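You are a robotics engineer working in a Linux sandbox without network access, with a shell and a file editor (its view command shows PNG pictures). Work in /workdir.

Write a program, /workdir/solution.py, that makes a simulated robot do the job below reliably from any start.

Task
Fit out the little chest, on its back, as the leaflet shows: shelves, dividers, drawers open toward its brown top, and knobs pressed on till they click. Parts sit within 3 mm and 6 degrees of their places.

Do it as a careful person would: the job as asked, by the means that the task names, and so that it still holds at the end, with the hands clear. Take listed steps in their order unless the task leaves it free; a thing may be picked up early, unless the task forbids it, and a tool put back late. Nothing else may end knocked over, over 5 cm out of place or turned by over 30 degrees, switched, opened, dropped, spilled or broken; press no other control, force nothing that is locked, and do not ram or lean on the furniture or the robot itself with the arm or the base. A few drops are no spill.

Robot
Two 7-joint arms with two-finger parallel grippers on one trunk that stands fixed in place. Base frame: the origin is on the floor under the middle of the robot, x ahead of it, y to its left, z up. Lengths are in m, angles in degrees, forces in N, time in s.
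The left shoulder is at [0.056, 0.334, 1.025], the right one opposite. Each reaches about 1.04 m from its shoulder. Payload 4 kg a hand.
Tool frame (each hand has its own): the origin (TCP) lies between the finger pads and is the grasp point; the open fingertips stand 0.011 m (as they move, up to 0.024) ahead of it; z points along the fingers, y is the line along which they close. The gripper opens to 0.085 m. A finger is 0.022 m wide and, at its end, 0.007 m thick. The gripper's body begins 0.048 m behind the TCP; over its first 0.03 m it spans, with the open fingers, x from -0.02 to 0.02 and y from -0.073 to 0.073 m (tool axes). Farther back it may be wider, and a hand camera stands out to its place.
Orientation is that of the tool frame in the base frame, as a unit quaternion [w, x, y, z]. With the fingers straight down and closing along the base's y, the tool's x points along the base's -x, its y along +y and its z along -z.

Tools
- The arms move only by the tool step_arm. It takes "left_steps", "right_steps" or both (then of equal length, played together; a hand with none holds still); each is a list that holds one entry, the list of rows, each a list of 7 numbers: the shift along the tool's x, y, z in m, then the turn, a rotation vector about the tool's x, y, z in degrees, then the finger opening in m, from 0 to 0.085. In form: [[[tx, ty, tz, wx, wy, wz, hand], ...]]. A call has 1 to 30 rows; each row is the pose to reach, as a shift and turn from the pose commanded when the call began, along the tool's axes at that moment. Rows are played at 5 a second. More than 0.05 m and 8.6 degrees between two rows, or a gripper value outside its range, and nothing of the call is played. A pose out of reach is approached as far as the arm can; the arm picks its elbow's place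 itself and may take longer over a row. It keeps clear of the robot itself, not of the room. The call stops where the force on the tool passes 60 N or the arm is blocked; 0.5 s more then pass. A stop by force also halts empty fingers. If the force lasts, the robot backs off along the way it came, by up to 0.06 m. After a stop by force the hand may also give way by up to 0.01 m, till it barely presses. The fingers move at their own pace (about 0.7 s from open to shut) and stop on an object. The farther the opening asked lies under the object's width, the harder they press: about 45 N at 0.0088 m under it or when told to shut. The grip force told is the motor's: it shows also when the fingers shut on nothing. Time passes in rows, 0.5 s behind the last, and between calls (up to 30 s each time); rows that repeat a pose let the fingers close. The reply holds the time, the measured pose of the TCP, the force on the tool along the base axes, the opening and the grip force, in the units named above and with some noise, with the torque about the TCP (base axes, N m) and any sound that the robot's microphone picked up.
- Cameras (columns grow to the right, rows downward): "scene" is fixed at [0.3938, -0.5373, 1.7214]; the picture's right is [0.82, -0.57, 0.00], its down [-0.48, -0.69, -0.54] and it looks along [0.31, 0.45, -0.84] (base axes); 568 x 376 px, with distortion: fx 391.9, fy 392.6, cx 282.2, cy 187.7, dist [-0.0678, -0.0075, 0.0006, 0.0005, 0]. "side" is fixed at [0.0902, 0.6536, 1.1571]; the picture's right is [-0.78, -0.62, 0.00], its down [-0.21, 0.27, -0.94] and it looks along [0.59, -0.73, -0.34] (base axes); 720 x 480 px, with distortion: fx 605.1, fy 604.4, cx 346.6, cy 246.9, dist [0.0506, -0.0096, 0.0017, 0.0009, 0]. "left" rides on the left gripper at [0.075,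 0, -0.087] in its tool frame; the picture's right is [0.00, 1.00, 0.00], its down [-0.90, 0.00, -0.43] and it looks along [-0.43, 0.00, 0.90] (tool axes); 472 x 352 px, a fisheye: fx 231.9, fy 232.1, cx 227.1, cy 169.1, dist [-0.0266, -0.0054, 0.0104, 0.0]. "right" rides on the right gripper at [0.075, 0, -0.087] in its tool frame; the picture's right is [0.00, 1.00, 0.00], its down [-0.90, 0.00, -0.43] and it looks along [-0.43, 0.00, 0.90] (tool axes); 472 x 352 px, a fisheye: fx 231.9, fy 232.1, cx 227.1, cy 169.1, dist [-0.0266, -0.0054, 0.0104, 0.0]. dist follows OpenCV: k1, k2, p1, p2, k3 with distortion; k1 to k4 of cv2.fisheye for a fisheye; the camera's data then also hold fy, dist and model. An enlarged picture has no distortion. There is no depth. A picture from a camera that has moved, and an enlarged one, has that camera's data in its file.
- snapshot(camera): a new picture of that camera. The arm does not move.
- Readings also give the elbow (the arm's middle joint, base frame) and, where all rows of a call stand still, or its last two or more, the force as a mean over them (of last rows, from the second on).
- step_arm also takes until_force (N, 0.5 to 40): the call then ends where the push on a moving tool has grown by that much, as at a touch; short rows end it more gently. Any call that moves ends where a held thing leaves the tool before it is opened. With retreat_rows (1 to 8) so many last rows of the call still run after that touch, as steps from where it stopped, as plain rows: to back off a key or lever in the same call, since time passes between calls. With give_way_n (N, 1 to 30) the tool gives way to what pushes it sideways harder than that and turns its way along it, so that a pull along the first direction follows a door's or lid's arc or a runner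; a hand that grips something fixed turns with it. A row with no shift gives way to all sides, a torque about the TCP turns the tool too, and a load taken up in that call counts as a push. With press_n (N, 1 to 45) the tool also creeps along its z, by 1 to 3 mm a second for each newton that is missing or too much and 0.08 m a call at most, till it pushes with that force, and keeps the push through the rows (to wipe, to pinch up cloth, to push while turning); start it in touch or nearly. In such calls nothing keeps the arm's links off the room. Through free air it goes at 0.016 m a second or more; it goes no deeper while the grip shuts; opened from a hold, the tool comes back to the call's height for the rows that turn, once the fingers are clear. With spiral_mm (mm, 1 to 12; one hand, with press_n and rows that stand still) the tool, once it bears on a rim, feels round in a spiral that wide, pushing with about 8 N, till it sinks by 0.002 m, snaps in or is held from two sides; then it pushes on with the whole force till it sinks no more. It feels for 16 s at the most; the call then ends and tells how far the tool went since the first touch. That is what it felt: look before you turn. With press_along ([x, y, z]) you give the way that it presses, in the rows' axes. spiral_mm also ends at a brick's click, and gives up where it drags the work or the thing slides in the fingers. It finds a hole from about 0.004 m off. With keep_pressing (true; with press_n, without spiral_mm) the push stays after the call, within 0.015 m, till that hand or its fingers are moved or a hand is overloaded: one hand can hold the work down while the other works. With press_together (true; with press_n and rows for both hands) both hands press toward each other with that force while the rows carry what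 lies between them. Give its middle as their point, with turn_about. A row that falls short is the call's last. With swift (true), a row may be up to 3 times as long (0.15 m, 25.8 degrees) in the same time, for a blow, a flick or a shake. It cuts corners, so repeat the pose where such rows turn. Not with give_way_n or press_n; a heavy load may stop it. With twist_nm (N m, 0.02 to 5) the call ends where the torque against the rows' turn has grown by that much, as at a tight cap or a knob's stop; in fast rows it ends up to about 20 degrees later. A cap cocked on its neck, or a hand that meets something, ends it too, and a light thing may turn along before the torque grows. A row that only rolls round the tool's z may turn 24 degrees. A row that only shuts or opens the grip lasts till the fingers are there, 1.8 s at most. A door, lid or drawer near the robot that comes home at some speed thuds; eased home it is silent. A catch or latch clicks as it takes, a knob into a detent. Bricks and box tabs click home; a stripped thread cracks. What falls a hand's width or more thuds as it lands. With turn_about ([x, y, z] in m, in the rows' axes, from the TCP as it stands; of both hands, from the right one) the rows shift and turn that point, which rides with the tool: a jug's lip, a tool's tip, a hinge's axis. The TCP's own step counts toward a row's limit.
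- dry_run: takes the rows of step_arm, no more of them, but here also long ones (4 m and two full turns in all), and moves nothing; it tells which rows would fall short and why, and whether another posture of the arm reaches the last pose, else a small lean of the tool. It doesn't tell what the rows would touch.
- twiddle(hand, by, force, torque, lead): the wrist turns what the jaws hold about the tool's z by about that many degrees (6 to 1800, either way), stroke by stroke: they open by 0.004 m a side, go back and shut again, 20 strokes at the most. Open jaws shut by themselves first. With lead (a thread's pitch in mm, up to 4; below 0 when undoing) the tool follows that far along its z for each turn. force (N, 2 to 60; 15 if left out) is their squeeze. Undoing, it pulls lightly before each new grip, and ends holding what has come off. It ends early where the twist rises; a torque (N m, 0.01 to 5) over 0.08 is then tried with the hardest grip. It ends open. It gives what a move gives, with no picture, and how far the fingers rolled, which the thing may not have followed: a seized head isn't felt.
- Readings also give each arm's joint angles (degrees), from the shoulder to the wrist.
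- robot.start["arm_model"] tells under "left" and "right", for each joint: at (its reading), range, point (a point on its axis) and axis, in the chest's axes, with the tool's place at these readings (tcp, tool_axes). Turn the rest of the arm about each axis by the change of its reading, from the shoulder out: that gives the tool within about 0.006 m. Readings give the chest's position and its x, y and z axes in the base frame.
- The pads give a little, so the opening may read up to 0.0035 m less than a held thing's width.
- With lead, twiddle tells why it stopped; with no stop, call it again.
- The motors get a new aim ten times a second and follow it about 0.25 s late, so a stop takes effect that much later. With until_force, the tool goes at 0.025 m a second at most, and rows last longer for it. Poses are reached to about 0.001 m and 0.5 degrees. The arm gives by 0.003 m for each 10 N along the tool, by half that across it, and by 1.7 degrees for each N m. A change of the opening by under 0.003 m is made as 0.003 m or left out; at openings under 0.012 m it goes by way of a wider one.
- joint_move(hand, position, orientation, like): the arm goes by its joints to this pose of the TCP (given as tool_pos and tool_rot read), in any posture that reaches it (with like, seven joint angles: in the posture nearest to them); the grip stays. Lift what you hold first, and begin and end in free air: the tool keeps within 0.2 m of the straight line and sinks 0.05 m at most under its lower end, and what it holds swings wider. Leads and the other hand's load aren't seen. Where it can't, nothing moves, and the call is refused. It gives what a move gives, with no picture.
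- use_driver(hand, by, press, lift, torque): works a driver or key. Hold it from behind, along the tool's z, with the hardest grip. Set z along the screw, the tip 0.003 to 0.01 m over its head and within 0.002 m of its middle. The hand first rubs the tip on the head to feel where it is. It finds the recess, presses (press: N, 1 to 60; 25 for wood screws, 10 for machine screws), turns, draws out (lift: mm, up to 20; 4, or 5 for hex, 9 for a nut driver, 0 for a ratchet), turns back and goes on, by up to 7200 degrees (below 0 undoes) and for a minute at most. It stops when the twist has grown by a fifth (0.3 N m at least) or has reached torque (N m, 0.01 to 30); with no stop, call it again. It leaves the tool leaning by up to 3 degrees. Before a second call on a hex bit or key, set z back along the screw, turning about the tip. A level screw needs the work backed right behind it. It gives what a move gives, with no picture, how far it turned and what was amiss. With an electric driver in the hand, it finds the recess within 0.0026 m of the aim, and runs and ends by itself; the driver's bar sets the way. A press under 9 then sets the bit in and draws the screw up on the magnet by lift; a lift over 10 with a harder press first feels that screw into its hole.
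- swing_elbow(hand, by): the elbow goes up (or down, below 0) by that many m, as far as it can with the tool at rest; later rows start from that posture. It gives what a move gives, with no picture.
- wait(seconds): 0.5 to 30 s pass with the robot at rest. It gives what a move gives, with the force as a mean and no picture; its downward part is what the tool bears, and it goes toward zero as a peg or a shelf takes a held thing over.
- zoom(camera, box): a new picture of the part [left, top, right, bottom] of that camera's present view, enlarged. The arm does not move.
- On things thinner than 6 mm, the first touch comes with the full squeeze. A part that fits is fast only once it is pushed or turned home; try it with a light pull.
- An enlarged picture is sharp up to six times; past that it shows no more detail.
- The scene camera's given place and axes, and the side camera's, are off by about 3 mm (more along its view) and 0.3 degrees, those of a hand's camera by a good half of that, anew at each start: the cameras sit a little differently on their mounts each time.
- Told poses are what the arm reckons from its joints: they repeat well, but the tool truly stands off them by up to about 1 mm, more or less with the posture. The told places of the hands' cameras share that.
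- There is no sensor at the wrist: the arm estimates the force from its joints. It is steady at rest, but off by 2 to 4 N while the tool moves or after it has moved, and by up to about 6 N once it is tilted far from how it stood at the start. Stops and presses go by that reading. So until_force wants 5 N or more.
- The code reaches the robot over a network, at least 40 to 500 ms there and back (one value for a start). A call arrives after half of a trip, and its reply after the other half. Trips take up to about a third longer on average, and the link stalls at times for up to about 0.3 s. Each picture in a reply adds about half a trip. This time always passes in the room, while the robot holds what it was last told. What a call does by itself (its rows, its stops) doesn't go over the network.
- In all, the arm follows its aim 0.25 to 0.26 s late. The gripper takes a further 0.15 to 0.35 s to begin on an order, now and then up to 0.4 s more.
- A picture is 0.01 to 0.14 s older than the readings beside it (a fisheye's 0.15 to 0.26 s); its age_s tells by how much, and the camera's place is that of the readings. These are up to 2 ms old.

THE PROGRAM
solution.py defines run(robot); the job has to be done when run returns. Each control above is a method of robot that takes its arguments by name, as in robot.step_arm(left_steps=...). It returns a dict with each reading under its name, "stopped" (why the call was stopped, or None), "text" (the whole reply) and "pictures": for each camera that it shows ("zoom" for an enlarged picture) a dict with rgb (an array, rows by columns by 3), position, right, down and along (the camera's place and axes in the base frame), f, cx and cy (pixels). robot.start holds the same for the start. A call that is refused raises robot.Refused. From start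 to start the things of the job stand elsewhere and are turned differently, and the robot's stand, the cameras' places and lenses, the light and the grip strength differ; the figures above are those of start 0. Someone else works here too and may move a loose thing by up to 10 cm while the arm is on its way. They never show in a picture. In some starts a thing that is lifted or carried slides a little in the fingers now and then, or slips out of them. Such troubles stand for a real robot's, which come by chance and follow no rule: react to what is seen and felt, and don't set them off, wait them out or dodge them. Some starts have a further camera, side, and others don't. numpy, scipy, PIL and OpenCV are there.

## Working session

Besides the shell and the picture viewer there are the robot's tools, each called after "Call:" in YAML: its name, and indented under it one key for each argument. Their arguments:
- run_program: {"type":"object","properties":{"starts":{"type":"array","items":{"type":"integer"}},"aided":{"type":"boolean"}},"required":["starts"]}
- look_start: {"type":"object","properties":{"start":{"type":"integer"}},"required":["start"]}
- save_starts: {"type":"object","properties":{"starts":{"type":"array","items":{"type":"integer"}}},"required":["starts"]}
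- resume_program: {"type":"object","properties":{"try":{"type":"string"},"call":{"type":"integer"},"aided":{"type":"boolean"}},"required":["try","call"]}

Start 0 reads:
time: 0.0
left_tool_pos: [0.4532, 0.2997, 1.0822]
left_tool_rot: [0.0, 0.0, 1.0, -0.002]
left_force: [0.0, 0.0, 0.0]
left_wrist_torque: [0.0, 0.0, 0.0]
left_grip_width: 0.0853
left_grip_force: 0.0
left_joint angles: [-45.6, 32.3, -84.1, 85.4, 31.9, 90.7, 143.0]
left_elbow: [0.206, 0.494, 1.384]
right_tool_pos: [0.4349, -0.1488, 1.0696]
right_tool_rot: [0.0, 0.0, 1.0, 0.0]
right_force: [0.0, 0.0, 0.0]
right_wrist_torque: [0.0, 0.0, 0.0]
right_grip_width: 0.0853
right_grip_force: 0.0
right_joint angles: [-2.5, 18.8, -39.6, 84.0, 12.0, 81.4, 142.7]
right_elbow: [0.191, -0.343, 1.4241]
chest position: [-0.0001, -0.0001, 1.0248]
chest axes: [[1.0, -0.0002, 0.0], [0.0002, 1.0, 0.0], [0.0, 0.0, 1.0]]
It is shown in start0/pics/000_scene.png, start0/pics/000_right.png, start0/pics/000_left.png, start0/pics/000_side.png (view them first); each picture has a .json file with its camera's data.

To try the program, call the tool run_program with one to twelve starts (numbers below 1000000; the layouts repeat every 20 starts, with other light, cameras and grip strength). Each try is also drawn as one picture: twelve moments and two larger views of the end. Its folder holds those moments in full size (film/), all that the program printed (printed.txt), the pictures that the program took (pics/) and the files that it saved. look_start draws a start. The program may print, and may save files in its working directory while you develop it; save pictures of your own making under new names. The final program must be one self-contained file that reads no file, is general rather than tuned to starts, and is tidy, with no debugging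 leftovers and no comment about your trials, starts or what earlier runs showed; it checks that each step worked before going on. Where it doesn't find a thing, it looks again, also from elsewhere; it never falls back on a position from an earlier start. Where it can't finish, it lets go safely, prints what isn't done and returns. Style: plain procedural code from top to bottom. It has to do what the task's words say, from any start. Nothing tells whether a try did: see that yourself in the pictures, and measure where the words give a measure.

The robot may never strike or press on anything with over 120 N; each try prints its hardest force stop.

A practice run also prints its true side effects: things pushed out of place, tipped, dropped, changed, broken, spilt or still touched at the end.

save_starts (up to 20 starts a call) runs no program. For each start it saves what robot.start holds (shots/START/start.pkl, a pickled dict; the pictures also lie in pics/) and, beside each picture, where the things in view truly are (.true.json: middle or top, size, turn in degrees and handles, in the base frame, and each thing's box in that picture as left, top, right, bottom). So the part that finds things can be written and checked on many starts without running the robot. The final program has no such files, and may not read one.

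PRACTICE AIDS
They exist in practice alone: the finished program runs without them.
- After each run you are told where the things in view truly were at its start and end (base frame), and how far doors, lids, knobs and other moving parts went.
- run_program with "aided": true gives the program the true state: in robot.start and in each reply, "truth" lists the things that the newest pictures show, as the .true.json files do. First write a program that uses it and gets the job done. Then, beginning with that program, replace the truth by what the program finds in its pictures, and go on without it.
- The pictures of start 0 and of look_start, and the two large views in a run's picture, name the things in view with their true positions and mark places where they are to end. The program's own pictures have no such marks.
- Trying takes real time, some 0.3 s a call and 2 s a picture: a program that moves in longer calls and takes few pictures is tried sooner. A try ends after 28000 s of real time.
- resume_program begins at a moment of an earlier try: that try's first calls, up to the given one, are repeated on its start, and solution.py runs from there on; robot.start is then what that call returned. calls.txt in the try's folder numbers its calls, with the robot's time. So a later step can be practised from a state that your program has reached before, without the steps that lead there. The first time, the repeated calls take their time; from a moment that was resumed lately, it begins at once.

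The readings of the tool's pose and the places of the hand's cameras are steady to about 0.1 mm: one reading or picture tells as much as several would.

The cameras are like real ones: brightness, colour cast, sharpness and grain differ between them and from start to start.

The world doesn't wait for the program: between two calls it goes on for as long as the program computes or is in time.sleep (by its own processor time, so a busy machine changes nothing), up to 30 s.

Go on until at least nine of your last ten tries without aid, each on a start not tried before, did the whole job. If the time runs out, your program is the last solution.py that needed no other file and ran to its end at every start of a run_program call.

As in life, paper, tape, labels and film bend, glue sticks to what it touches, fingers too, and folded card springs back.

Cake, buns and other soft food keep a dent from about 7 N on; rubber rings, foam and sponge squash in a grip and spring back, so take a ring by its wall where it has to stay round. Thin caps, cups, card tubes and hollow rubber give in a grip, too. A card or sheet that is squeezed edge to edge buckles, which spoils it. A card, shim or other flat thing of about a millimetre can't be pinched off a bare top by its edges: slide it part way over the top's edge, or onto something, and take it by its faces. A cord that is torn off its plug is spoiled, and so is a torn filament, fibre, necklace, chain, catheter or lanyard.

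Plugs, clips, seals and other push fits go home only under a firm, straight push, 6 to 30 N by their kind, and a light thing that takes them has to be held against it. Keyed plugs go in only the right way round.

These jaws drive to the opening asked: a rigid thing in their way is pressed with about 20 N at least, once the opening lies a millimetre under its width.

```bash
cd /workdir; ls -laR . | head -50; for f in start0/pics/*.json; do echo $f; cat $f; echo; done; nproc; free -g
```

```text
.:
total 16
drwxr-xr-x  4 agent agent 4096 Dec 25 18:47 .
drwxr-xr-x 22 root  root  4096 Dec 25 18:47 ..
drwxr-xr-x  2 agent agent 4096 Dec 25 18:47 pics
drwxr-xr-x  3 agent agent 4096 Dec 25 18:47 start0

./pics:
total 8
drwxr-xr-x 2 agent agent 4096 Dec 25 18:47 .
drwxr-xr-x 4 agent agent 4096 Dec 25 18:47 ..

./start0:
total 12
drwxr-xr-x 3 agent agent 4096 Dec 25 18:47 .
drwxr-xr-x 4 agent agent 4096 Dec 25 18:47 ..
drwxr-xr-x 2 agent agent 4096 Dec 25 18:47 pics

./start0/pics:
total 1368
drwxr-xr-x 2 agent agent   4096 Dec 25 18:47 .
drwxr-xr-x 3 agent agent   4096 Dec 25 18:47 ..
-rw-r--r-- 1 agent agent    267 Jan  1  1970 000_left.json
-rw-r--r-- 1 agent agent 274237 Jan  1  1970 000_left.png
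-rw-r--r-- 1 agent agent    271 Jan  1  1970 000_right.json
-rw-r--r-- 1 agent agent 229358 Jan  1  1970 000_right.png
-rw-r--r-- 1 agent agent    277 Jan  1  1970 000_scene.json
-rw-r--r-- 1 agent agent 345461 Jan  1  1970 000_scene.png
-rw-r--r-- 1 agent agent    277 Jan  1  1970 000_side.json
-rw-r--r-- 1 agent agent 521119 Jan  1  1970 000_side.png
start0/pics/000_left.json
{"position": [0.3777, 0.3, 1.1694], "right": [-0.0002, 1.0, -0.0042], "down": [0.9024, 0.002, 0.4308], "along": [0.4308, -0.0037, -0.9024], "f": 231.9, "cx": 227.1, "cy": 169.1, "fy": 232.1, "dist": [-0.0266, -0.0054, 0.0104, 0.0], "model": "fisheye", "age_s": 0.221}
start0/pics/000_right.json
{"position": [0.361, -0.1496, 1.1566], "right": [-0.0001, 1.0, -0.0005], "down": [0.9023, 0.0003, 0.4312], "along": [0.4312, -0.0004, -0.9023], "f": 231.9, "cx": 227.1, "cy": 169.1, "fy": 232.1, "dist": [-0.0266, -0.0054, 0.0104, 0.0], "model": "fisheye", "age_s": 0.222}
start0/pics/000_scene.json
{"position": [0.3938, -0.5373, 1.7214], "right": [0.8201, -0.5723, 0.0], "down": [-0.4802, -0.6881, -0.5439], "along": [0.3113, 0.446, -0.8391], "f": 391.9, "cx": 282.2, "cy": 187.7, "fy": 392.6, "dist": [-0.0678, -0.0075, 0.0006, 0.0005, 0], "model": "radial", "age_s": 0.098}
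start0/pics/000_side.json
{"position": [0.0902, 0.6536, 1.1571], "right": [-0.7811, -0.6244, 0.0], "down": [-0.2145, 0.2684, -0.9391], "along": [0.5864, -0.7335, -0.3436], "f": 605.1, "cx": 346.6, "cy": 246.9, "fy": 604.4, "dist": [0.0506, -0.0096, 0.0017, 0.0009, 0], "model": "radial", "age_s": 0.074}
2
               total        used        free      shared  buff/cache   available
Mem:               3           0           3           0           0           3
Swap:              0           0           0
```

View /workdir/start0/pics/000_scene.png

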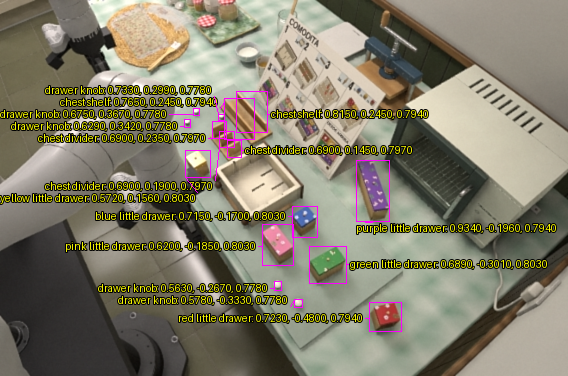

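View /workdir/start0/pics/000_right.png

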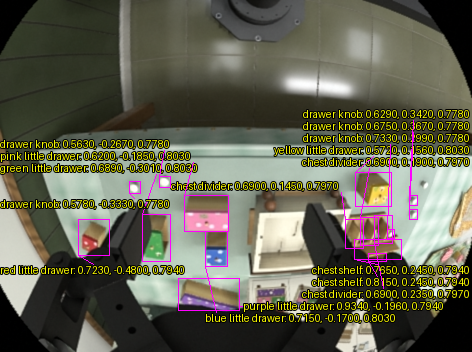

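View /workdir/start0/pics/000_left.png

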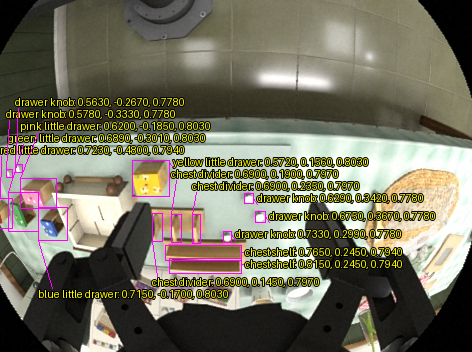

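View /workdir/start0/pics/000_side.png

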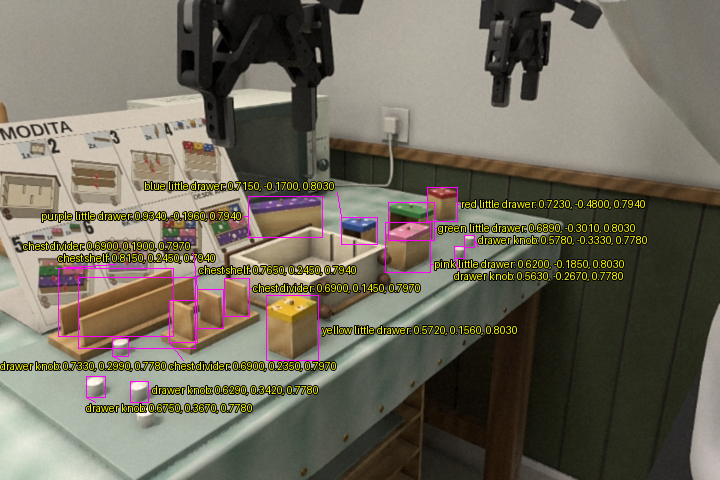

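Call:
save_starts:
  starts: [0,1,2,3,4,5,6,7,8,9,10,11,12,13,14,15,16,17,18,19]

```text
shots/0: start.pkl, pics/000_scene.true.json, pics/000_right.true.json, pics/000_left.true.json, pics/000_side.true.json
shots/1: start.pkl, pics/000_scene.true.json, pics/000_right.true.json, pics/000_left.true.json, pics/000_side.true.json
shots/2: start.pkl, pics/000_scene.true.json, pics/000_right.true.json, pics/000_left.true.json, pics/000_side.true.json
shots/3: start.pkl, pics/000_scene.true.json, pics/000_right.true.json, pics/000_left.true.json, pics/000_side.true.json
shots/4: start.pkl, pics/000_scene.true.json, pics/000_right.true.json, pics/000_left.true.json, pics/000_side.true.json
shots/5: start.pkl, pics/000_scene.true.json, pics/000_right.true.json, pics/000_left.true.json, pics/000_side.true.json
shots/6: start.pkl, pics/000_scene.true.json, pics/000_right.true.json, pics/000_left.true.json, pics/000_side.true.json
shots/7: start.pkl, pics/000_scene.true.json, pics/000_right.true.json, pics/000_left.true.json, pics/000_side.true.json
shots/8: start.pkl, pics/000_scene.true.json, pics/000_right.true.json, pics/000_left.true.json, pics/000_side.true.json
shots/9: start.pkl, pics/000_scene.true.json, pics/000_right.true.json, pics/000_left.true.json, pics/000_side.true.json
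shots/10: start.pkl, pics/000_scene.true.json, pics/000_right.true.json, pics/000_left.true.json, pics/000_side.true.json
shots/11: start.pkl, pics/000_scene.true.json, pics/000_right.true.json, pics/000_left.true.json, pics/000_side.true.json
shots/12: start.pkl, pics/000_scene.true.json, pics/000_right.true.json, pics/000_left.true.json, pics/000_side.true.json
shots/13: start.pkl, pics/000_scene.true.json, pics/000_right.true.json, pics/000_left.true.json, pics/000_side.true.json
shots/14: start.pkl, pics/000_scene.true.json, pics/000_right.true.json, pics/000_left.true.json, pics/000_side.true.json
shots/15: start.pkl, pics/000_scene.true.json, pics/000_right.true.json, pics/000_left.true.json, pics/000_side.true.json
shots/16: start.pkl, pics/000_scene.true.json, pics/000_right.true.json, pics/000_left.true.json, pics/000_side.true.json
shots/17: start.pkl, pics/000_scene.true.json, pics/000_right.true.json, pics/000_left.true.json, pics/000_side.true.json
shots/18: start.pkl, pics/000_scene.true.json, pics/000_right.true.json, pics/000_left.true.json, pics/000_side.true.json
shots/19: start.pkl, pics/000_scene.true.json, pics/000_right.true.json, pics/000_left.true.json, pics/000_side.true.json
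```

```bash
cd /workdir; ls -la shots/0 shots/0/pics; cat shots/0/pics/000_scene.true.json; python3 -c "
import pickle
d=pickle.load(open('shots/0/start.pkl','rb'))
for k,v in d.items():
    if k=='pictures':
        for c,p in v.items(): print(c,{a:(b if a!='rgb' else b.shape) for a,b in p.items()})
    else: print(k,v)
"; python3 --version; pip list 2>/dev/null
```

```text
shots/0:
total 2632
drwxr-xr-x  3 agent agent    4096 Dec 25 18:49 .
drwxr-xr-x 22 agent agent    4096 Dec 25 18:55 ..
drwxr-xr-x  2 agent agent    4096 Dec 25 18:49 pics
-rw-r--r--  1 agent agent 2679839 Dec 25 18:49 start.pkl

shots/0/pics:
total 1316
drwxr-xr-x 2 agent agent   4096 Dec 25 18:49 .
drwxr-xr-x 3 agent agent   4096 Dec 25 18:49 ..
-rw-r--r-- 1 agent agent    267 Jan  1  1970 000_left.json
-rw-r--r-- 1 agent agent 258113 Jan  1  1970 000_left.png
-rw-r--r-- 1 agent agent   2799 Jan  1  1970 000_left.true.json
-rw-r--r-- 1 agent agent    271 Jan  1  1970 000_right.json
-rw-r--r-- 1 agent agent 207901 Jan  1  1970 000_right.png
-rw-r--r-- 1 agent agent   2840 Jan  1  1970 000_right.true.json
-rw-r--r-- 1 agent agent    277 Jan  1  1970 000_scene.json
-rw-r--r-- 1 agent agent 320084 Jan  1  1970 000_scene.png
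-rw-r--r-- 1 agent agent   2839 Jan  1  1970 000_scene.true.json
-rw-r--r-- 1 agent agent    277 Jan  1  1970 000_side.json
-rw-r--r-- 1 agent agent 510548 Jan  1  1970 000_side.png
-rw-r--r-- 1 agent agent   2838 Jan  1  1970 000_side.true.json
{"time_s": 0.0, "things": [{"name": "chest shelf", "centre": [0.765, 0.245, 0.794], "size": [0.169, 0.006, 0.05], "yaw": -90.0, "tilt": 0, "foot_top_z": [0.769, 0.819], "box": [224, 98, 254, 139]}, {"name": "chest shelf", "centre": [0.815, 0.245, 0.794], "size": [0.169, 0.006, 0.05], "yaw": -90.0, "tilt": 0, "foot_top_z": [0.769, 0.819], "box": [236, 91, 267, 132]}, {"name": "chest divider", "centre": [0.69, 0.235, 0.797], "size": [0.006, 0.042, 0.056], "yaw": -90.0, "tilt": 0, "foot_top_z": [0.769, 0.825], "box": [212, 121, 226, 138]}, {"name": "chest divider", "centre": [0.69, 0.19, 0.797], "size": [0.006, 0.042, 0.056], "yaw": -90.0, "tilt": 0, "foot_top_z": [0.769, 0.825], "box": [219, 131, 234, 147]}, {"name": "chest divider", "centre": [0.69, 0.145, 0.797], "size": [0.006, 0.042, 0.056], "yaw": -90.0, "tilt": 0, "foot_top_z": [0.769, 0.825], "box": [227, 140, 241, 157]}, {"name": "red little drawer", "centre": [0.723, -0.48, 0.794], "size": [0.049, 0.042, 0.068], "yaw": 156.0, "tilt": 0, "foot_top_z": [0.76, 0.828], "box": [369, 302, 401, 331]}, {"name": "yellow little drawer", "centre": [0.572, 0.156, 0.803], "size": [0.049, 0.042, 0.068], "yaw": -87.0, "tilt": 0, "foot_top_z": [0.769, 0.837], "box": [185, 150, 210, 177]}, {"name": "blue little drawer", "centre": [0.715, -0.17, 0.803], "size": [0.049, 0.042, 0.068], "yaw": 0.0, "tilt": 0, "foot_top_z": [0.769, 0.837], "box": [292, 206, 317, 237]}, {"name": "green little drawer", "centre": [0.689, -0.301, 0.803], "size": [0.077, 0.042, 0.068], "yaw": -5.0, "tilt": 0, "foot_top_z":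 [0.769, 0.837], "box": [309, 246, 346, 283]}, {"name": "pink little drawer", "centre": [0.62, -0.185, 0.803], "size": [0.077, 0.042, 0.068], "yaw": -90.0, "tilt": 0, "foot_top_z": [0.769, 0.837], "box": [262, 224, 293, 265]}, {"name": "purple little drawer", "centre": [0.934, -0.196, 0.794], "size": [0.159, 0.042, 0.068], "yaw": -116.0, "tilt": 0, "foot_top_z": [0.76, 0.828], "box": [356, 160, 389, 221]}, {"name": "drawer knob", "centre": [0.578, -0.333, 0.778], "size": [0.018, 0.018, 0.018], "yaw": -101.0, "tilt": 0, "foot_top_z": [0.769, 0.787], "box": [294, 299, 302, 307]}, {"name": "drawer knob", "centre": [0.563, -0.267, 0.778], "size": [0.018, 0.018, 0.018], "yaw": -178.0, "tilt": 0, "foot_top_z": [0.769, 0.787], "box": [274, 281, 281, 290]}, {"name": "drawer knob", "centre": [0.733, 0.299, 0.778], "size": [0.018, 0.018, 0.018], "yaw": 171.0, "tilt": 0, "foot_top_z": [0.769, 0.787], "box": [218, 114, 224, 120]}, {"name": "drawer knob", "centre": [0.675, 0.367, 0.778], "size": [0.018, 0.018, 0.018], "yaw": 45.0, "tilt": 0, "foot_top_z": [0.769, 0.787], "box": [193, 108, 199, 115]}, {"name": "drawer knob", "centre": [0.629, 0.342, 0.778], "size": [0.018, 0.018, 0.018], "yaw": 25.0, "tilt": 0, "foot_top_z": [0.769, 0.787], "box": [184, 119, 190, 127]}]}stopped None
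text time: 0.0
left_tool_pos: [0.4532, 0.2997, 1.0822]
left_tool_rot: [0.0, 0.0, 1.0, -0.002]
left_force: [0.0, 0.0, 0.0]
left_wrist_torque: [0.0, 0.0, 0.0]
left_grip_width: 0.0853
left_grip_force: 0.0
left_joint angles: [-45.6, 32.3, -84.1, 85.4, 31.9, 90.7, 143.0]
left_elbow: [0.206, 0.494, 1.384]
right_tool_pos: [0.4349, -0.1488, 1.0696]
right_tool_rot: [0.0, 0.0, 1.0, 0.0]
right_force: [0.0, 0.0, 0.0]
right_wrist_torque: [0.0, 0.0, 0.0]
right_grip_width: 0.0853
right_grip_force: 0.0
right_joint angles: [-2.5, 18.8, -39.6, 84.0, 12.0, 81.4, 142.7]
right_elbow: [0.191, -0.343, 1.4241]
chest position: [-0.0001, -0.0001, 1.0248]
chest axes: [[1.0, -0.0002, 0.0], [0.0002, 1.0, 0.0], [0.0, 0.0, 1.0]]
time 0.0
left_tool_pos [0.4532, 0.2997, 1.0822]
left_tool_rot [0.0, 0.0, 1.0, -0.002]
left_force [0.0, 0.0, 0.0]
left_wrist_torque [0.0, 0.0, 0.0]
left_grip_width 0.0853
left_grip_force 0.0
left_joint angles [-45.6, 32.3, -84.1, 85.4, 31.9, 90.7, 143.0]
left_elbow [0.206, 0.494, 1.384]
right_tool_pos [0.4349, -0.1488, 1.0696]
right_tool_rot [0.0, 0.0, 1.0, 0.0]
right_force [0.0, 0.0, 0.0]
right_wrist_torque [0.0, 0.0, 0.0]
right_grip_width 0.0853
right_grip_force 0.0
right_joint angles [-2.5, 18.8, -39.6, 84.0, 12.0, 81.4, 142.7]
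right_elbow [0.191, -0.343, 1.4241]
chest position [-0.0001, -0.0001, 1.0248]
chest axes [[1.0, -0.0002, 0.0], [0.0002, 1.0, 0.0], [0.0, 0.0, 1.0]]
scene {'position': array([ 0.3938, -0.5373,  1.7214]), 'right': array([ 0.8201, -0.5723,  0.    ]), 'down': array([-0.4802, -0.6881, -0.5439]), 'along': array([ 0.3113,  0.446 , -0.8391]), 'f': 391.9, 'cx': 282.2, 'cy': 187.7, 'fy': 392.6, 'dist': array([-0.0678, -0.0075,  0.0006,  0.0005,  0.    ]), 'model': 'radial', 'age_s': 0.098, 'rgb': (376, 568, 3)}
right {'position': array([ 0.361 , -0.1496,  1.1566]), 'right': array([-1.e-04,  1.e+00, -5.e-04]), 'down': array([9.023e-01, 3.000e-04, 4.312e-01]), 'along': array([ 4.312e-01, -4.000e-04, -9.023e-01]), 'f': 231.9, 'cx': 227.1, 'cy': 169.1, 'fy': 232.1, 'dist': array([-0.0266, -0.0054,  0.0104,  0.    ]), 'model': 'fisheye', 'age_s': 0.222, 'rgb': (352, 472, 3)}
left {'position': array([0.3777, 0.3   , 1.1694]), 'right': array([-2.0e-04,  1.0e+00, -4.2e-03]), 'down': array([0.9024, 0.002 , 0.4308]), 'along': array([ 0.4308, -0.0037, -0.9024]), 'f': 231.9, 'cx': 227.1, 'cy': 169.1, 'fy': 232.1, 'dist': array([-0.0266, -0.0054,  0.0104,  0.    ]), 'model': 'fisheye', 'age_s': 0.221, 'rgb': (352, 472, 3)}
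side {'position': array([0.0902, 0.6536, 1.1571]), 'right': array([-0.7811, -0.6244,  0.    ]), 'down': array([-0.2145,  0.2684, -0.9391]), 'along': array([ 0.5864, -0.7335, -0.3436]), 'f': 605.1, 'cx': 346.6, 'cy': 246.9, 'fy': 604.4, 'dist': array([ 0.0506, -0.0096,  0.0017,  0.0009,  0.    ]), 'model': 'radial', 'age_s': 0.074, 'rgb': (480, 720, 3)}
arm_model {'left': {'at': [-45.56, 32.26, -84.07, 85.35, 31.91, 90.66, 143.03], 'range': [[-175.0, 175.0], [-126.0, 126.0], [-175.0, 175.0], [2.0, 145.0], [-175.0, 175.0], [-117.0, 117.0], [-175.0, 175.0]], 'point': [[0.06, 0.33, -0.1284], [0.0562, 0.3338, 0.0], [0.1302, 0.4184, 0.1779], [0.2056, 0.4943, 0.3592], [0.3688, 0.3647, 0.3654], [0.4534, 0.3009, 0.3668], [0.4533, 0.3002, 0.1994]], 'axis': [[0.0, 0.0, -1.0], [-0.7139, 0.7002, 0.0], [0.3737, 0.3811, 0.8456], [0.5152, 0.6729, -0.5309], [0.7991, -0.6011, 0.0135], [0.6012, 0.7991, -0.0028], [-0.0001, -0.0035, -1.0]], 'slides': [False, False, False, False, False, False, False], 'tcp': [0.4533, 0.2997, 0.0573], 'tool_axes': [[-1.0, -0.0003, 0.0001], [-0.0003, 1.0, -0.0035], [-0.0001, -0.0035, -1.0]]}, 'right': {'at': [-2.55, 18.81, -39.6, 84.02, 11.99, 81.42, 142.71], 'range': [[-175.0, 175.0], [-126.0, 126.0], [-175.0, 175.0], [2.0, 145.0], [-175.0, 175.0], [-117.0, 117.0], [-175.0, 175.0]], 'point': [[0.06, -0.33, -0.1284], [0.0598, -0.3354, 0.0], [0.1272, -0.3448, 0.1991], [0.1914, -0.3427, 0.3996], [0.3517, -0.2127, 0.3699], [0.4349, -0.149, 0.3542], [0.4349, -0.1488, 0.1868]], 'axis': [[0.0, 0.0, 1.0], [0.0445, 0.999, 0.0], [-0.3221, 0.0143, -0.9466], [-0.5685, 0.7966, 0.2055], [-0.7864, -0.5995, 0.1485], [-0.6063, 0.7953, 0.0], [-0.0005, -0.0004, 1.0]], 'slides': [False, False, False, False, False, False, False], 'tcp': [0.4349, -0.1487, 0.0447], 'tool_axes': [[-1.0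, -0.0006, -0.0005], [-0.0006, 1.0, 0.0004], [0.0005, 0.0004, -1.0]]}}
Python 3.13.15
```

```bash
cd /workdir; python3 -c "
import cv2, scipy, numpy; print(cv2.__version__, scipy.__version__, numpy.__version__)
"
mkdir -p v; python3 -c "
import cv2, numpy as np
for k in range(0,20,4):
    ims=[cv2.resize(cv2.imread(f'shots/{i}/pics/000_scene.png'),None,fx=1.6,fy=1.6,interpolation=cv2.INTER_CUBIC) for i in range(k,k+4)]
    print([i.shape for i in ims])
    cv2.imwrite(f'v/sc{k}.png',np.vstack([np.hstack(ims[:2]),np.hstack(ims[2:])]))
"
```

```text
4.12.0 1.16.1 2.3.5
[(602, 909, 3), (602, 909, 3), (602, 909, 3), (602, 909, 3)]
[(602, 909, 3), (602, 909, 3), (602, 909, 3), (602, 909, 3)]
[(602, 909, 3), (602, 909, 3), (602, 909, 3), (602, 909, 3)]
[(602, 909, 3), (602, 909, 3), (602, 909, 3), (602, 909, 3)]
[(602, 909, 3), (602, 909, 3), (602, 909, 3), (602, 909, 3)]
```

View /workdir/v/sc0.png

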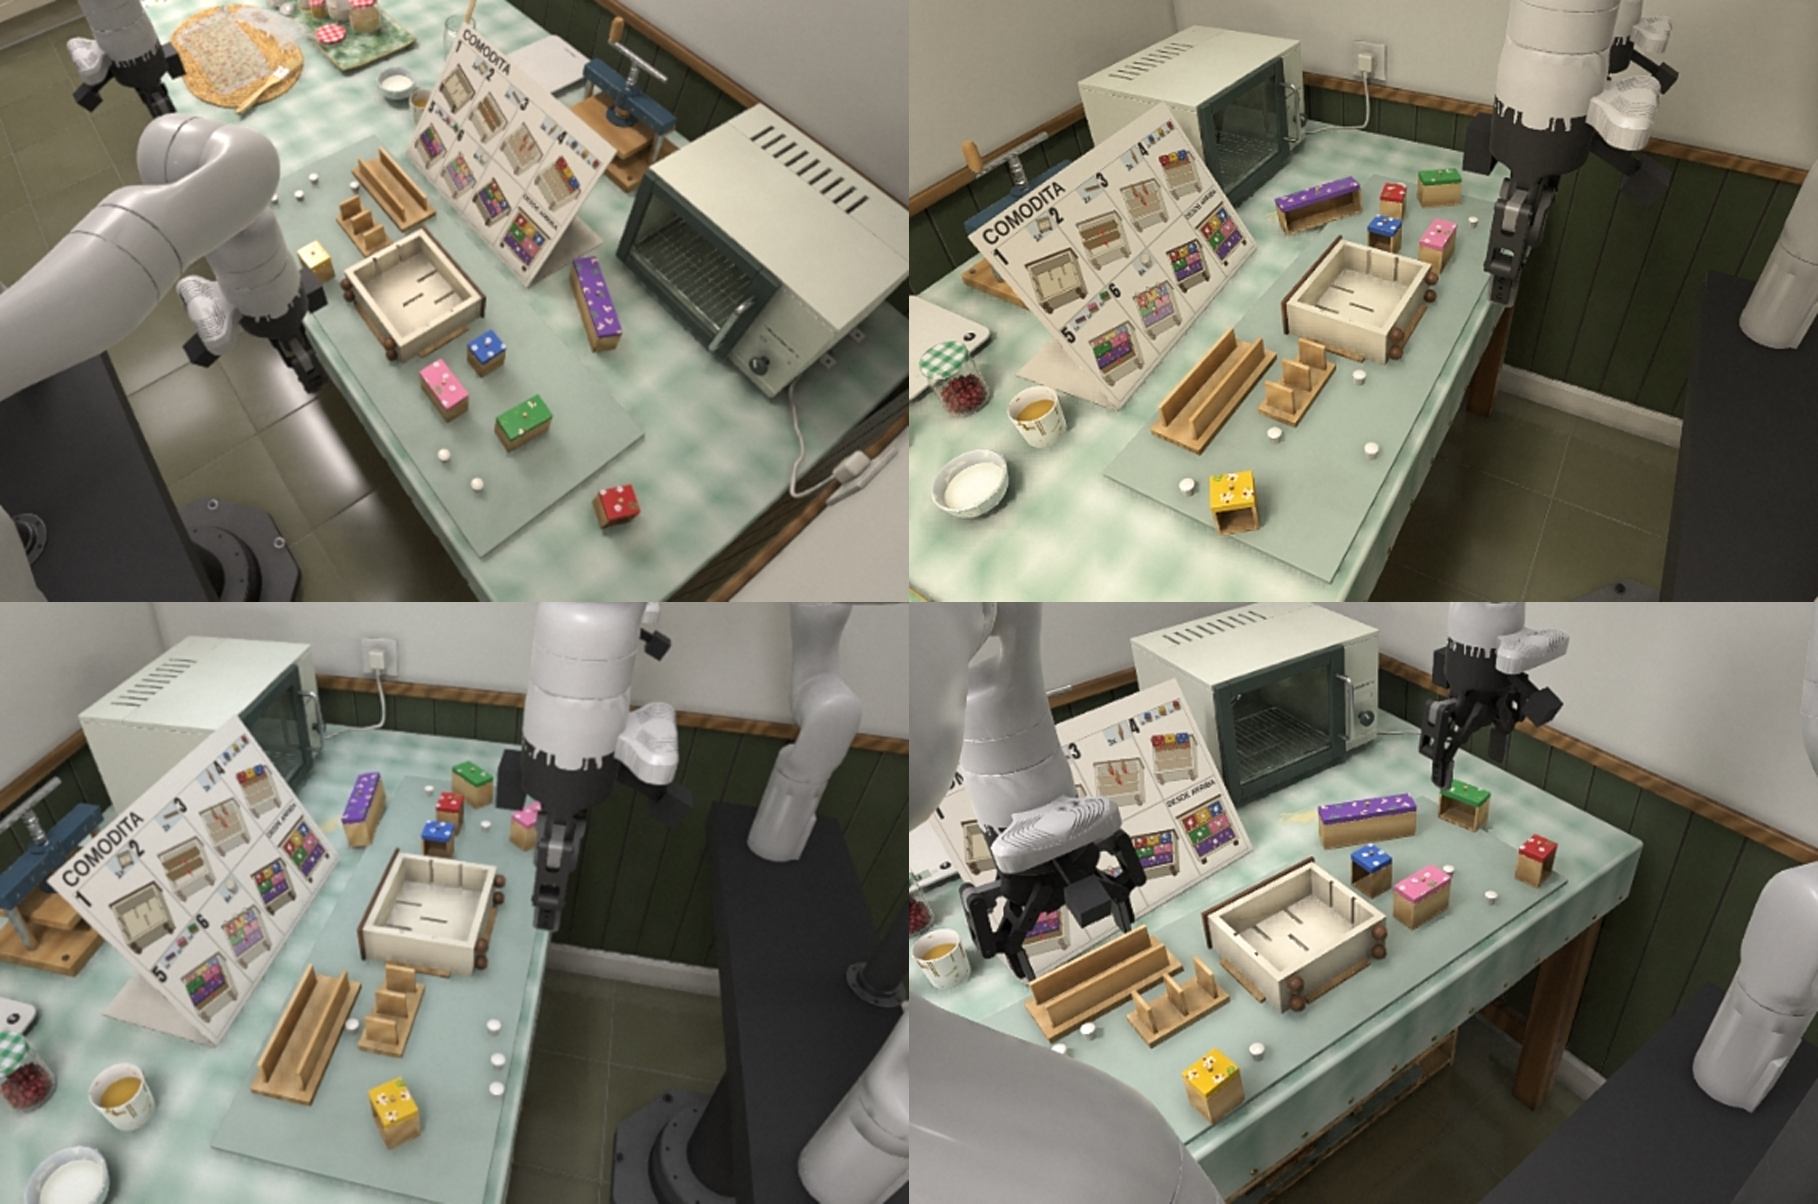

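View /workdir/v/sc4.png

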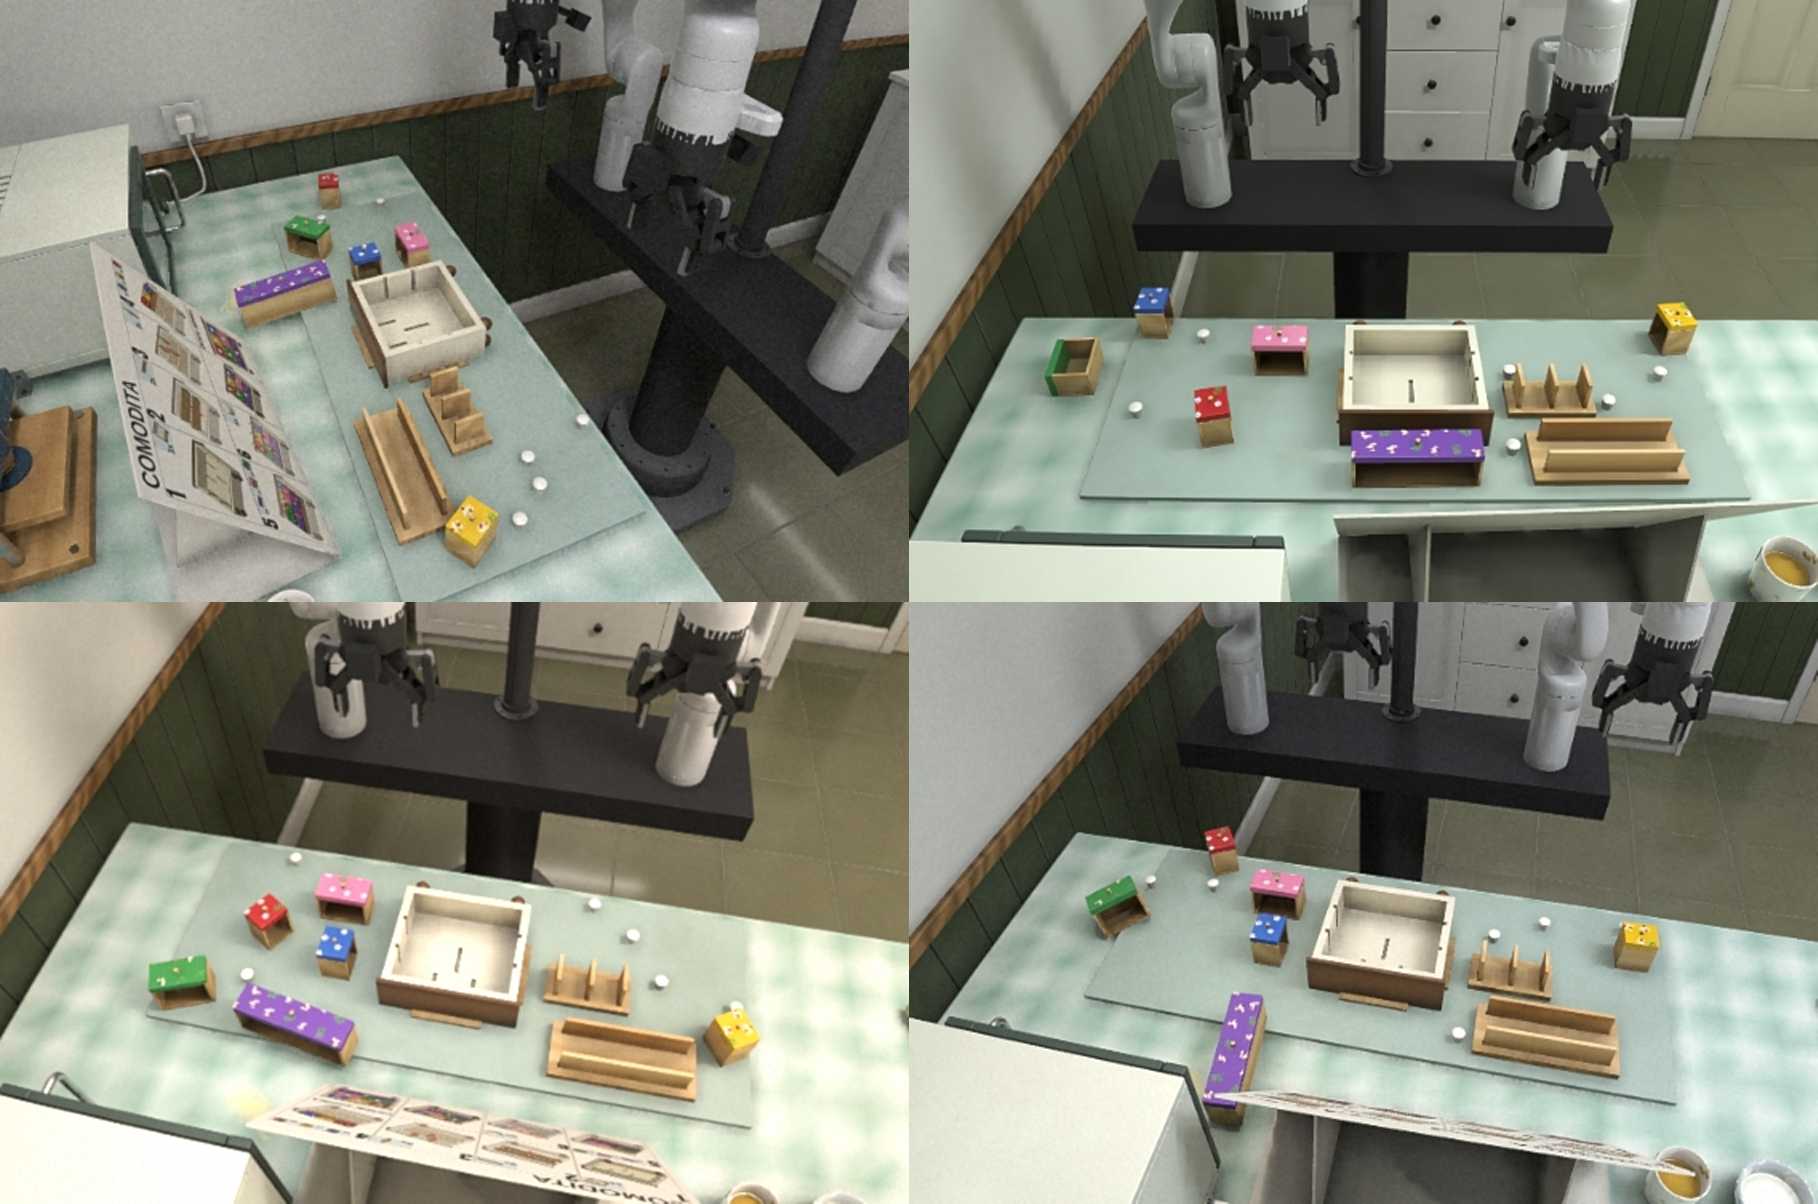

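```bash
cd /workdir; cat > truth.py <<'E'
import json,glob,sys,pickle
def truth(i):
    seen={}
    for f in sorted(glob.glob(f'/workdir/shots/{i}/pics/*.true.json')):
        for t in json.load(open(f))['things']:
            seen[(t['name'],tuple(t['centre']))]=t
    return list(seen.values())
if __name__=='__main__':
    for i in range(20):
        d=pickle.load(open(f'shots/{i}/start.pkl','rb'))
        T=truth(i)
        print('==',i,list(d['pictures']),d['left_tool_pos'],d['right_tool_pos'],d['chest position'])
        s=''
        for t in sorted(T,key=lambda t:t['name']):
            n=t['name'].replace(' little drawer','').replace('chest ','').replace('drawer ','')
            s+=f"{n[:4]}({t['centre'][0]:.3f},{t['centre'][1]:.3f},{t['centre'][2]:.3f},{t['yaw']:.0f}) " if n!='knob' else f"k({t['centre'][0]:.2f},{t['centre'][1]:.2f},{t['centre'][2]:.3f}) "
        print(s)
E
python3 truth.py
```

```text
== 0 ['scene', 'right', 'left', 'side'] [0.4532, 0.2997, 1.0822] [0.4349, -0.1488, 1.0696] [-0.0001, -0.0001, 1.0248]
blue(0.715,-0.170,0.803,0) divi(0.690,0.235,0.797,-90) divi(0.690,0.190,0.797,-90) divi(0.690,0.145,0.797,-90) shel(0.765,0.245,0.794,-90) shel(0.815,0.245,0.794,-90) k(0.58,-0.33,0.778) k(0.56,-0.27,0.778) k(0.73,0.30,0.778) k(0.68,0.37,0.778) k(0.63,0.34,0.778) gree(0.689,-0.301,0.803,-5) pink(0.620,-0.185,0.803,-90) purp(0.934,-0.196,0.794,-116) red(0.723,-0.480,0.794,156) yell(0.572,0.156,0.803,-87) 
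== 1 ['scene', 'right', 'left', 'side'] [0.4135, 0.2002, 1.1286] [0.4189, -0.1904, 1.0694] [-0.0001, 0.0001, 1.0249]
blue(0.715,-0.220,0.803,0) divi(0.690,0.185,0.797,-90) divi(0.690,0.140,0.797,-90) divi(0.690,0.095,0.797,-90) shel(0.765,0.195,0.794,-90) shel(0.815,0.195,0.794,-90) k(0.77,-0.42,0.778) k(0.59,-0.37,0.778) k(0.73,0.34,0.778) k(0.55,0.20,0.778) k(0.68,0.23,0.778) gree(0.686,-0.423,0.803,-145) pink(0.620,-0.235,0.803,-90) purp(0.873,-0.268,0.801,50) red(0.745,-0.329,0.803,-78) yell(0.656,0.346,0.803,35) 
== 2 ['scene', 'right', 'left', 'side'] [0.4473, 0.3089, 1.1131] [0.446, -0.1112, 1.0796] [-0.0001, 0.0, 1.0249]
blue(0.665,-0.120,0.803,0) divi(0.640,0.285,0.797,-90) divi(0.640,0.240,0.797,-90) divi(0.640,0.195,0.797,-90) shel(0.715,0.295,0.794,-90) shel(0.765,0.295,0.794,-90) k(0.73,-0.31,0.778) k(0.60,-0.21,0.778) k(0.49,0.28,0.778) k(0.50,0.23,0.778) k(0.48,0.32,0.778) gree(0.645,-0.316,0.803,140) pink(0.509,-0.209,0.803,-129) purp(0.828,-0.199,0.799,-82) red(0.665,-0.210,0.803,90) yell(0.590,0.393,0.803,-49) 
== 3 ['scene', 'right', 'left', 'side'] [0.475, 0.2633, 1.0553] [0.4189, -0.1891, 1.0835] [0.0001, -0.0, 1.0247]
blue(0.615,-0.220,0.803,0) divi(0.590,0.185,0.797,-90) divi(0.590,0.140,0.797,-90) divi(0.590,0.095,0.797,-90) shel(0.665,0.195,0.794,-90) shel(0.715,0.195,0.794,-90) k(0.55,-0.33,0.778) k(0.47,-0.33,0.778) k(0.46,0.10,0.778) k(0.63,0.25,0.778) k(0.62,0.29,0.778) gree(0.646,-0.465,0.803,12) pink(0.520,-0.235,0.803,-90) purp(0.720,-0.306,0.803,-116) red(0.463,-0.432,0.803,100) yell(0.441,0.179,0.803,-84) 
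== 4 ['scene', 'right', 'left', 'side'] [0.4721, 0.2697, 1.0771] [0.4453, -0.114, 1.1042] [-0.0001, 0.0002, 1.0248]
blue(0.715,-0.170,0.803,0) divi(0.690,0.235,0.797,-90) divi(0.690,0.190,0.797,-90) divi(0.690,0.145,0.797,-90) shel(0.765,0.245,0.794,-90) shel(0.815,0.245,0.794,-90) k(0.75,-0.38,0.778) k(0.62,-0.39,0.778) k(0.68,0.37,0.778) k(0.63,0.30,0.778) k(0.53,0.27,0.778) gree(0.793,-0.292,0.803,-46) pink(0.620,-0.185,0.803,-90) purp(0.866,-0.146,0.802,180) red(0.711,-0.462,0.794,-103) yell(0.748,0.373,0.803,-148) 
== 5 ['scene', 'right', 'left', 'side'] [0.4823, 0.2501, 1.0316] [0.443, -0.1222, 1.1024] [0.0001, 0.0001, 1.0247]
blue(0.489,-0.335,0.803,0) divi(0.640,0.285,0.797,-90) divi(0.640,0.240,0.797,-90) divi(0.640,0.195,0.797,-90) shel(0.715,0.295,0.794,-90) shel(0.765,0.295,0.794,-90) k(0.52,-0.26,0.778) k(0.67,-0.33,0.778) k(0.73,0.18,0.778) k(0.65,0.32,0.778) k(0.59,0.19,0.778) gree(0.586,-0.438,0.781,5) pink(0.570,-0.135,0.803,-90) purp(0.762,0.049,0.803,-89) red(0.695,-0.212,0.803,12) yell(0.521,0.446,0.803,-173) 
== 6 ['scene', 'right', 'left', 'side'] [0.3948, 0.2362, 1.1083] [0.4408, -0.1297, 1.101] [0.0001, -0.0, 1.0248]
blue(0.615,-0.170,0.803,0) divi(0.590,0.235,0.797,-90) divi(0.590,0.190,0.797,-90) divi(0.590,0.145,0.797,-90) shel(0.665,0.245,0.794,-90) shel(0.715,0.245,0.794,-90) k(0.44,-0.29,0.778) k(0.67,-0.29,0.778) k(0.49,0.25,0.778) k(0.58,0.40,0.778) k(0.56,0.29,0.778) gree(0.705,-0.370,0.803,-67) pink(0.520,-0.185,0.803,-90) purp(0.735,-0.193,0.803,-100) red(0.582,-0.285,0.803,-32) yell(0.642,0.384,0.803,31) 
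== 7 ['scene', 'right', 'left', 'side'] [0.4741, 0.4087, 1.0767] [0.3748, -0.0304, 1.0524] [-0.0001, -0.0001, 1.0247]
blue(0.715,-0.070,0.803,0) divi(0.690,0.335,0.797,-90) divi(0.690,0.290,0.797,-90) divi(0.690,0.245,0.797,-90) shel(0.765,0.345,0.794,-90) shel(0.815,0.345,0.794,-90) k(0.60,-0.20,0.778) k(0.62,-0.31,0.778) k(0.81,0.23,0.778) k(0.56,0.46,0.778) k(0.58,0.34,0.778) gree(0.697,-0.328,0.802,-49) pink(0.620,-0.085,0.803,-90) purp(0.915,-0.055,0.799,-175) red(0.541,-0.209,0.803,32) yell(0.615,0.469,0.803,91) 
== 8 ['scene', 'right', 'left', 'side'] [0.4216, 0.3429, 1.1123] [0.452, -0.0832, 1.1174] [0.0, -0.0001, 1.0249]
blue(0.665,-0.070,0.803,0) divi(0.640,0.335,0.797,-90) divi(0.640,0.290,0.797,-90) divi(0.640,0.245,0.797,-90) shel(0.715,0.345,0.794,-90) shel(0.765,0.345,0.794,-90) k(0.57,-0.28,0.778) k(0.61,-0.19,0.778) k(0.60,0.37,0.778) k(0.51,0.30,0.778) k(0.59,0.27,0.778) gree(0.605,-0.356,0.794,8) pink(0.570,-0.085,0.803,-90) purp(0.826,-0.141,0.801,169) red(0.691,-0.242,0.803,118) yell(0.641,0.465,0.803,-94) 
== 9 ['scene', 'right', 'left', 'side'] [0.4314, 0.1597, 1.1026] [0.5205, -0.1547, 1.0357] [-0.0001, 0.0001, 1.0245]
blue(0.715,-0.220,0.803,0) divi(0.690,0.185,0.797,-90) divi(0.690,0.140,0.797,-90) divi(0.690,0.095,0.797,-90) shel(0.765,0.195,0.794,-90) shel(0.815,0.195,0.794,-90) k(0.73,-0.36,0.778) k(0.67,-0.38,0.778) k(0.73,0.31,0.778) k(0.65,0.34,0.778) k(0.71,0.25,0.778) gree(0.555,-0.342,0.803,79) pink(0.620,-0.235,0.803,-90) purp(0.862,-0.318,0.802,139) red(0.566,-0.452,0.803,58) yell(0.544,0.178,0.803,-170) 
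== 10 ['scene', 'right', 'left', 'side'] [0.3896, 0.2442, 1.1158] [0.531, -0.1139, 1.0237] [0.0, 0.0001, 1.0248]
blue(0.672,-0.211,0.803,-146) divi(0.640,0.285,0.797,-90) divi(0.640,0.240,0.797,-90) divi(0.640,0.195,0.797,-90) shel(0.715,0.295,0.794,-90) shel(0.765,0.295,0.794,-90) k(0.51,-0.22,0.778) k(0.54,-0.36,0.778) k(0.50,0.31,0.778) k(0.66,0.44,0.778) k(0.47,0.20,0.778) gree(0.665,-0.300,0.803,0) pink(0.570,-0.135,0.803,-90) purp(0.821,-0.165,0.801,19) red(0.693,-0.426,0.781,37) yell(0.524,0.427,0.803,8) 
== 11 ['scene', 'right', 'left', 'side'] [0.469, 0.2738, 1.0801] [0.4426, -0.1241, 1.056] [-0.0, -0.0, 1.0249]
blue(0.715,-0.120,0.803,0) divi(0.690,0.285,0.797,-90) divi(0.690,0.240,0.797,-90) divi(0.690,0.195,0.797,-90) shel(0.765,0.295,0.794,-90) shel(0.815,0.295,0.794,-90) k(0.79,-0.32,0.778) k(0.84,-0.30,0.778) k(0.62,0.30,0.778) k(0.53,0.42,0.778) k(0.72,0.34,0.778) gree(0.594,-0.266,0.803,-114) pink(0.719,-0.207,0.803,100) purp(0.857,-0.142,0.802,156) red(0.623,-0.389,0.800,103) yell(0.538,0.194,0.803,-131) 
== 12 ['scene', 'right', 'left', 'side'] [0.4866, 0.2415, 1.0617] [0.4524, -0.0838, 1.0739] [0.0, -0.0001, 1.0248]
blue(0.483,-0.349,0.803,-49) divi(0.640,0.235,0.797,-90) divi(0.640,0.190,0.797,-90) divi(0.640,0.145,0.797,-90) shel(0.715,0.245,0.794,-90) shel(0.765,0.245,0.794,-90) k(0.70,-0.43,0.769) k(0.77,-0.34,0.778) k(0.49,0.22,0.778) k(0.49,0.36,0.778) k(0.59,0.34,0.778) gree(0.582,-0.392,0.803,44) pink(0.570,-0.185,0.803,-90) purp(0.779,-0.197,0.803,-64) red(0.495,-0.264,0.803,-155) yell(0.593,0.389,0.803,37) 
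== 13 ['scene', 'right', 'left', 'side'] [0.4385, 0.1375, 1.1122] [0.4872, -0.2417, 1.0299] [-0.0, 0.0002, 1.0247]
blue(0.615,-0.270,0.803,0) divi(0.590,0.135,0.797,-90) divi(0.590,0.090,0.797,-90) divi(0.590,0.045,0.797,-90) shel(0.665,0.145,0.794,-90) shel(0.715,0.145,0.794,-90) k(0.48,-0.43,0.778) k(0.54,-0.49,0.778) k(0.48,0.03,0.778) k(0.54,0.27,0.778) k(0.50,0.28,0.778) gree(0.632,-0.439,0.803,-112) pink(0.520,-0.285,0.803,-90) purp(0.790,-0.279,0.800,-172) red(0.474,-0.507,0.803,104) yell(0.551,0.195,0.803,-96) 
== 14 ['scene', 'right', 'left', 'side'] [0.4736, 0.4114, 1.0869] [0.3763, 0.0027, 1.0859] [0.0001, -0.0, 1.0247]
blue(0.665,-0.070,0.803,0) divi(0.640,0.335,0.797,-90) divi(0.640,0.290,0.797,-90) divi(0.640,0.245,0.797,-90) shel(0.715,0.345,0.794,-90) shel(0.765,0.345,0.794,-90) k(0.56,-0.38,0.769) k(0.74,-0.20,0.778) k(0.49,0.29,0.778) k(0.63,0.36,0.778) k(0.51,0.49,0.778) gree(0.599,-0.302,0.803,-57) pink(0.570,-0.085,0.803,-90) purp(0.841,-0.103,0.794,90) red(0.518,-0.216,0.803,165) yell(0.653,0.482,0.803,-87) 
== 15 ['scene', 'right', 'left', 'side'] [0.4955, 0.2227, 1.0638] [0.4108, -0.2077, 1.1018] [-0.0, -0.0, 1.0246]
blue(0.665,-0.220,0.803,0) divi(0.640,0.185,0.797,-90) divi(0.640,0.140,0.797,-90) divi(0.640,0.095,0.797,-90) shel(0.715,0.195,0.794,-90) shel(0.765,0.195,0.794,-90) k(0.51,-0.41,0.778) k(0.56,-0.48,0.769) k(0.51,0.21,0.778) k(0.68,0.27,0.778) k(0.69,0.09,0.778) gree(0.632,-0.336,0.803,-166) pink(0.570,-0.235,0.803,-90) purp(0.853,-0.250,0.799,-139) red(0.756,-0.427,0.803,51) yell(0.658,0.332,0.803,0) 
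== 16 ['scene', 'right', 'left', 'side'] [0.4192, 0.1885, 1.1267] [0.4869, -0.2414, 1.0646] [-0.0001, 0.0, 1.0248]
blue(0.615,-0.270,0.803,0) divi(0.590,0.135,0.797,-90) divi(0.590,0.090,0.797,-90) divi(0.590,0.045,0.797,-90) shel(0.665,0.145,0.794,-90) shel(0.715,0.145,0.794,-90) k(0.66,-0.51,0.778) k(0.65,-0.38,0.778) k(0.42,0.18,0.778) k(0.62,0.21,0.778) k(0.44,0.12,0.778) gree(0.446,-0.498,0.803,-28) pink(0.520,-0.285,0.803,-90) purp(0.752,-0.353,0.803,-118) red(0.570,-0.585,0.781,-14) yell(0.496,0.243,0.803,-48) 
== 17 ['scene', 'right', 'left', 'side'] [0.5174, 0.1663, 1.0231] [0.4562, -0.2942, 1.0838] [-0.0002, 0.0001, 1.0248]
blue(0.665,-0.270,0.803,0) divi(0.640,0.135,0.797,-90) divi(0.640,0.090,0.797,-90) divi(0.640,0.045,0.797,-90) shel(0.715,0.145,0.794,-90) shel(0.765,0.145,0.794,-90) k(0.66,-0.42,0.778) k(0.74,-0.43,0.778) k(0.53,0.26,0.778) k(0.59,0.25,0.778) k(0.52,0.04,0.778) gree(0.672,-0.500,0.803,-30) pink(0.570,-0.285,0.803,-90) purp(0.781,-0.322,0.803,-99) red(0.515,-0.378,0.803,-175) yell(0.563,0.101,0.803,67) 
== 18 ['scene', 'right', 'left', 'side'] [0.4838, 0.2479, 1.073] [0.4473, -0.1066, 1.0543] [0.0001, 0.0001, 1.0248]
blue(0.535,-0.272,0.803,155) divi(0.690,0.235,0.797,-90) divi(0.690,0.190,0.797,-90) divi(0.690,0.145,0.797,-90) shel(0.765,0.245,0.794,-90) shel(0.815,0.245,0.794,-90) k(0.80,-0.37,0.778) k(0.69,-0.33,0.778) k(0.62,0.36,0.778) k(0.56,0.34,0.778) k(0.52,0.23,0.778) gree(0.650,-0.443,0.800,125) pink(0.620,-0.185,0.803,-90) purp(0.846,-0.253,0.803,149) red(0.715,-0.260,0.803,90) yell(0.570,0.189,0.803,-92) 
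== 19 ['scene', 'right', 'left', 'side'] [0.5072, 0.1958, 1.0481] [0.4314, -0.1617, 1.0664] [0.0001, 0.0002, 1.0247]
blue(0.715,-0.270,0.803,0) divi(0.690,0.135,0.797,-90) divi(0.690,0.090,0.797,-90) divi(0.690,0.045,0.797,-90) shel(0.765,0.145,0.794,-90) shel(0.815,0.145,0.794,-90) k(0.72,-0.51,0.778) k(0.67,-0.38,0.778) k(0.54,0.15,0.778) k(0.54,0.20,0.778) k(0.61,0.27,0.778) gree(0.569,-0.512,0.803,-86) pink(0.620,-0.285,0.803,-90) purp(0.869,-0.307,0.801,26) red(0.553,-0.380,0.803,98) yell(0.734,0.292,0.803,-145) 
```

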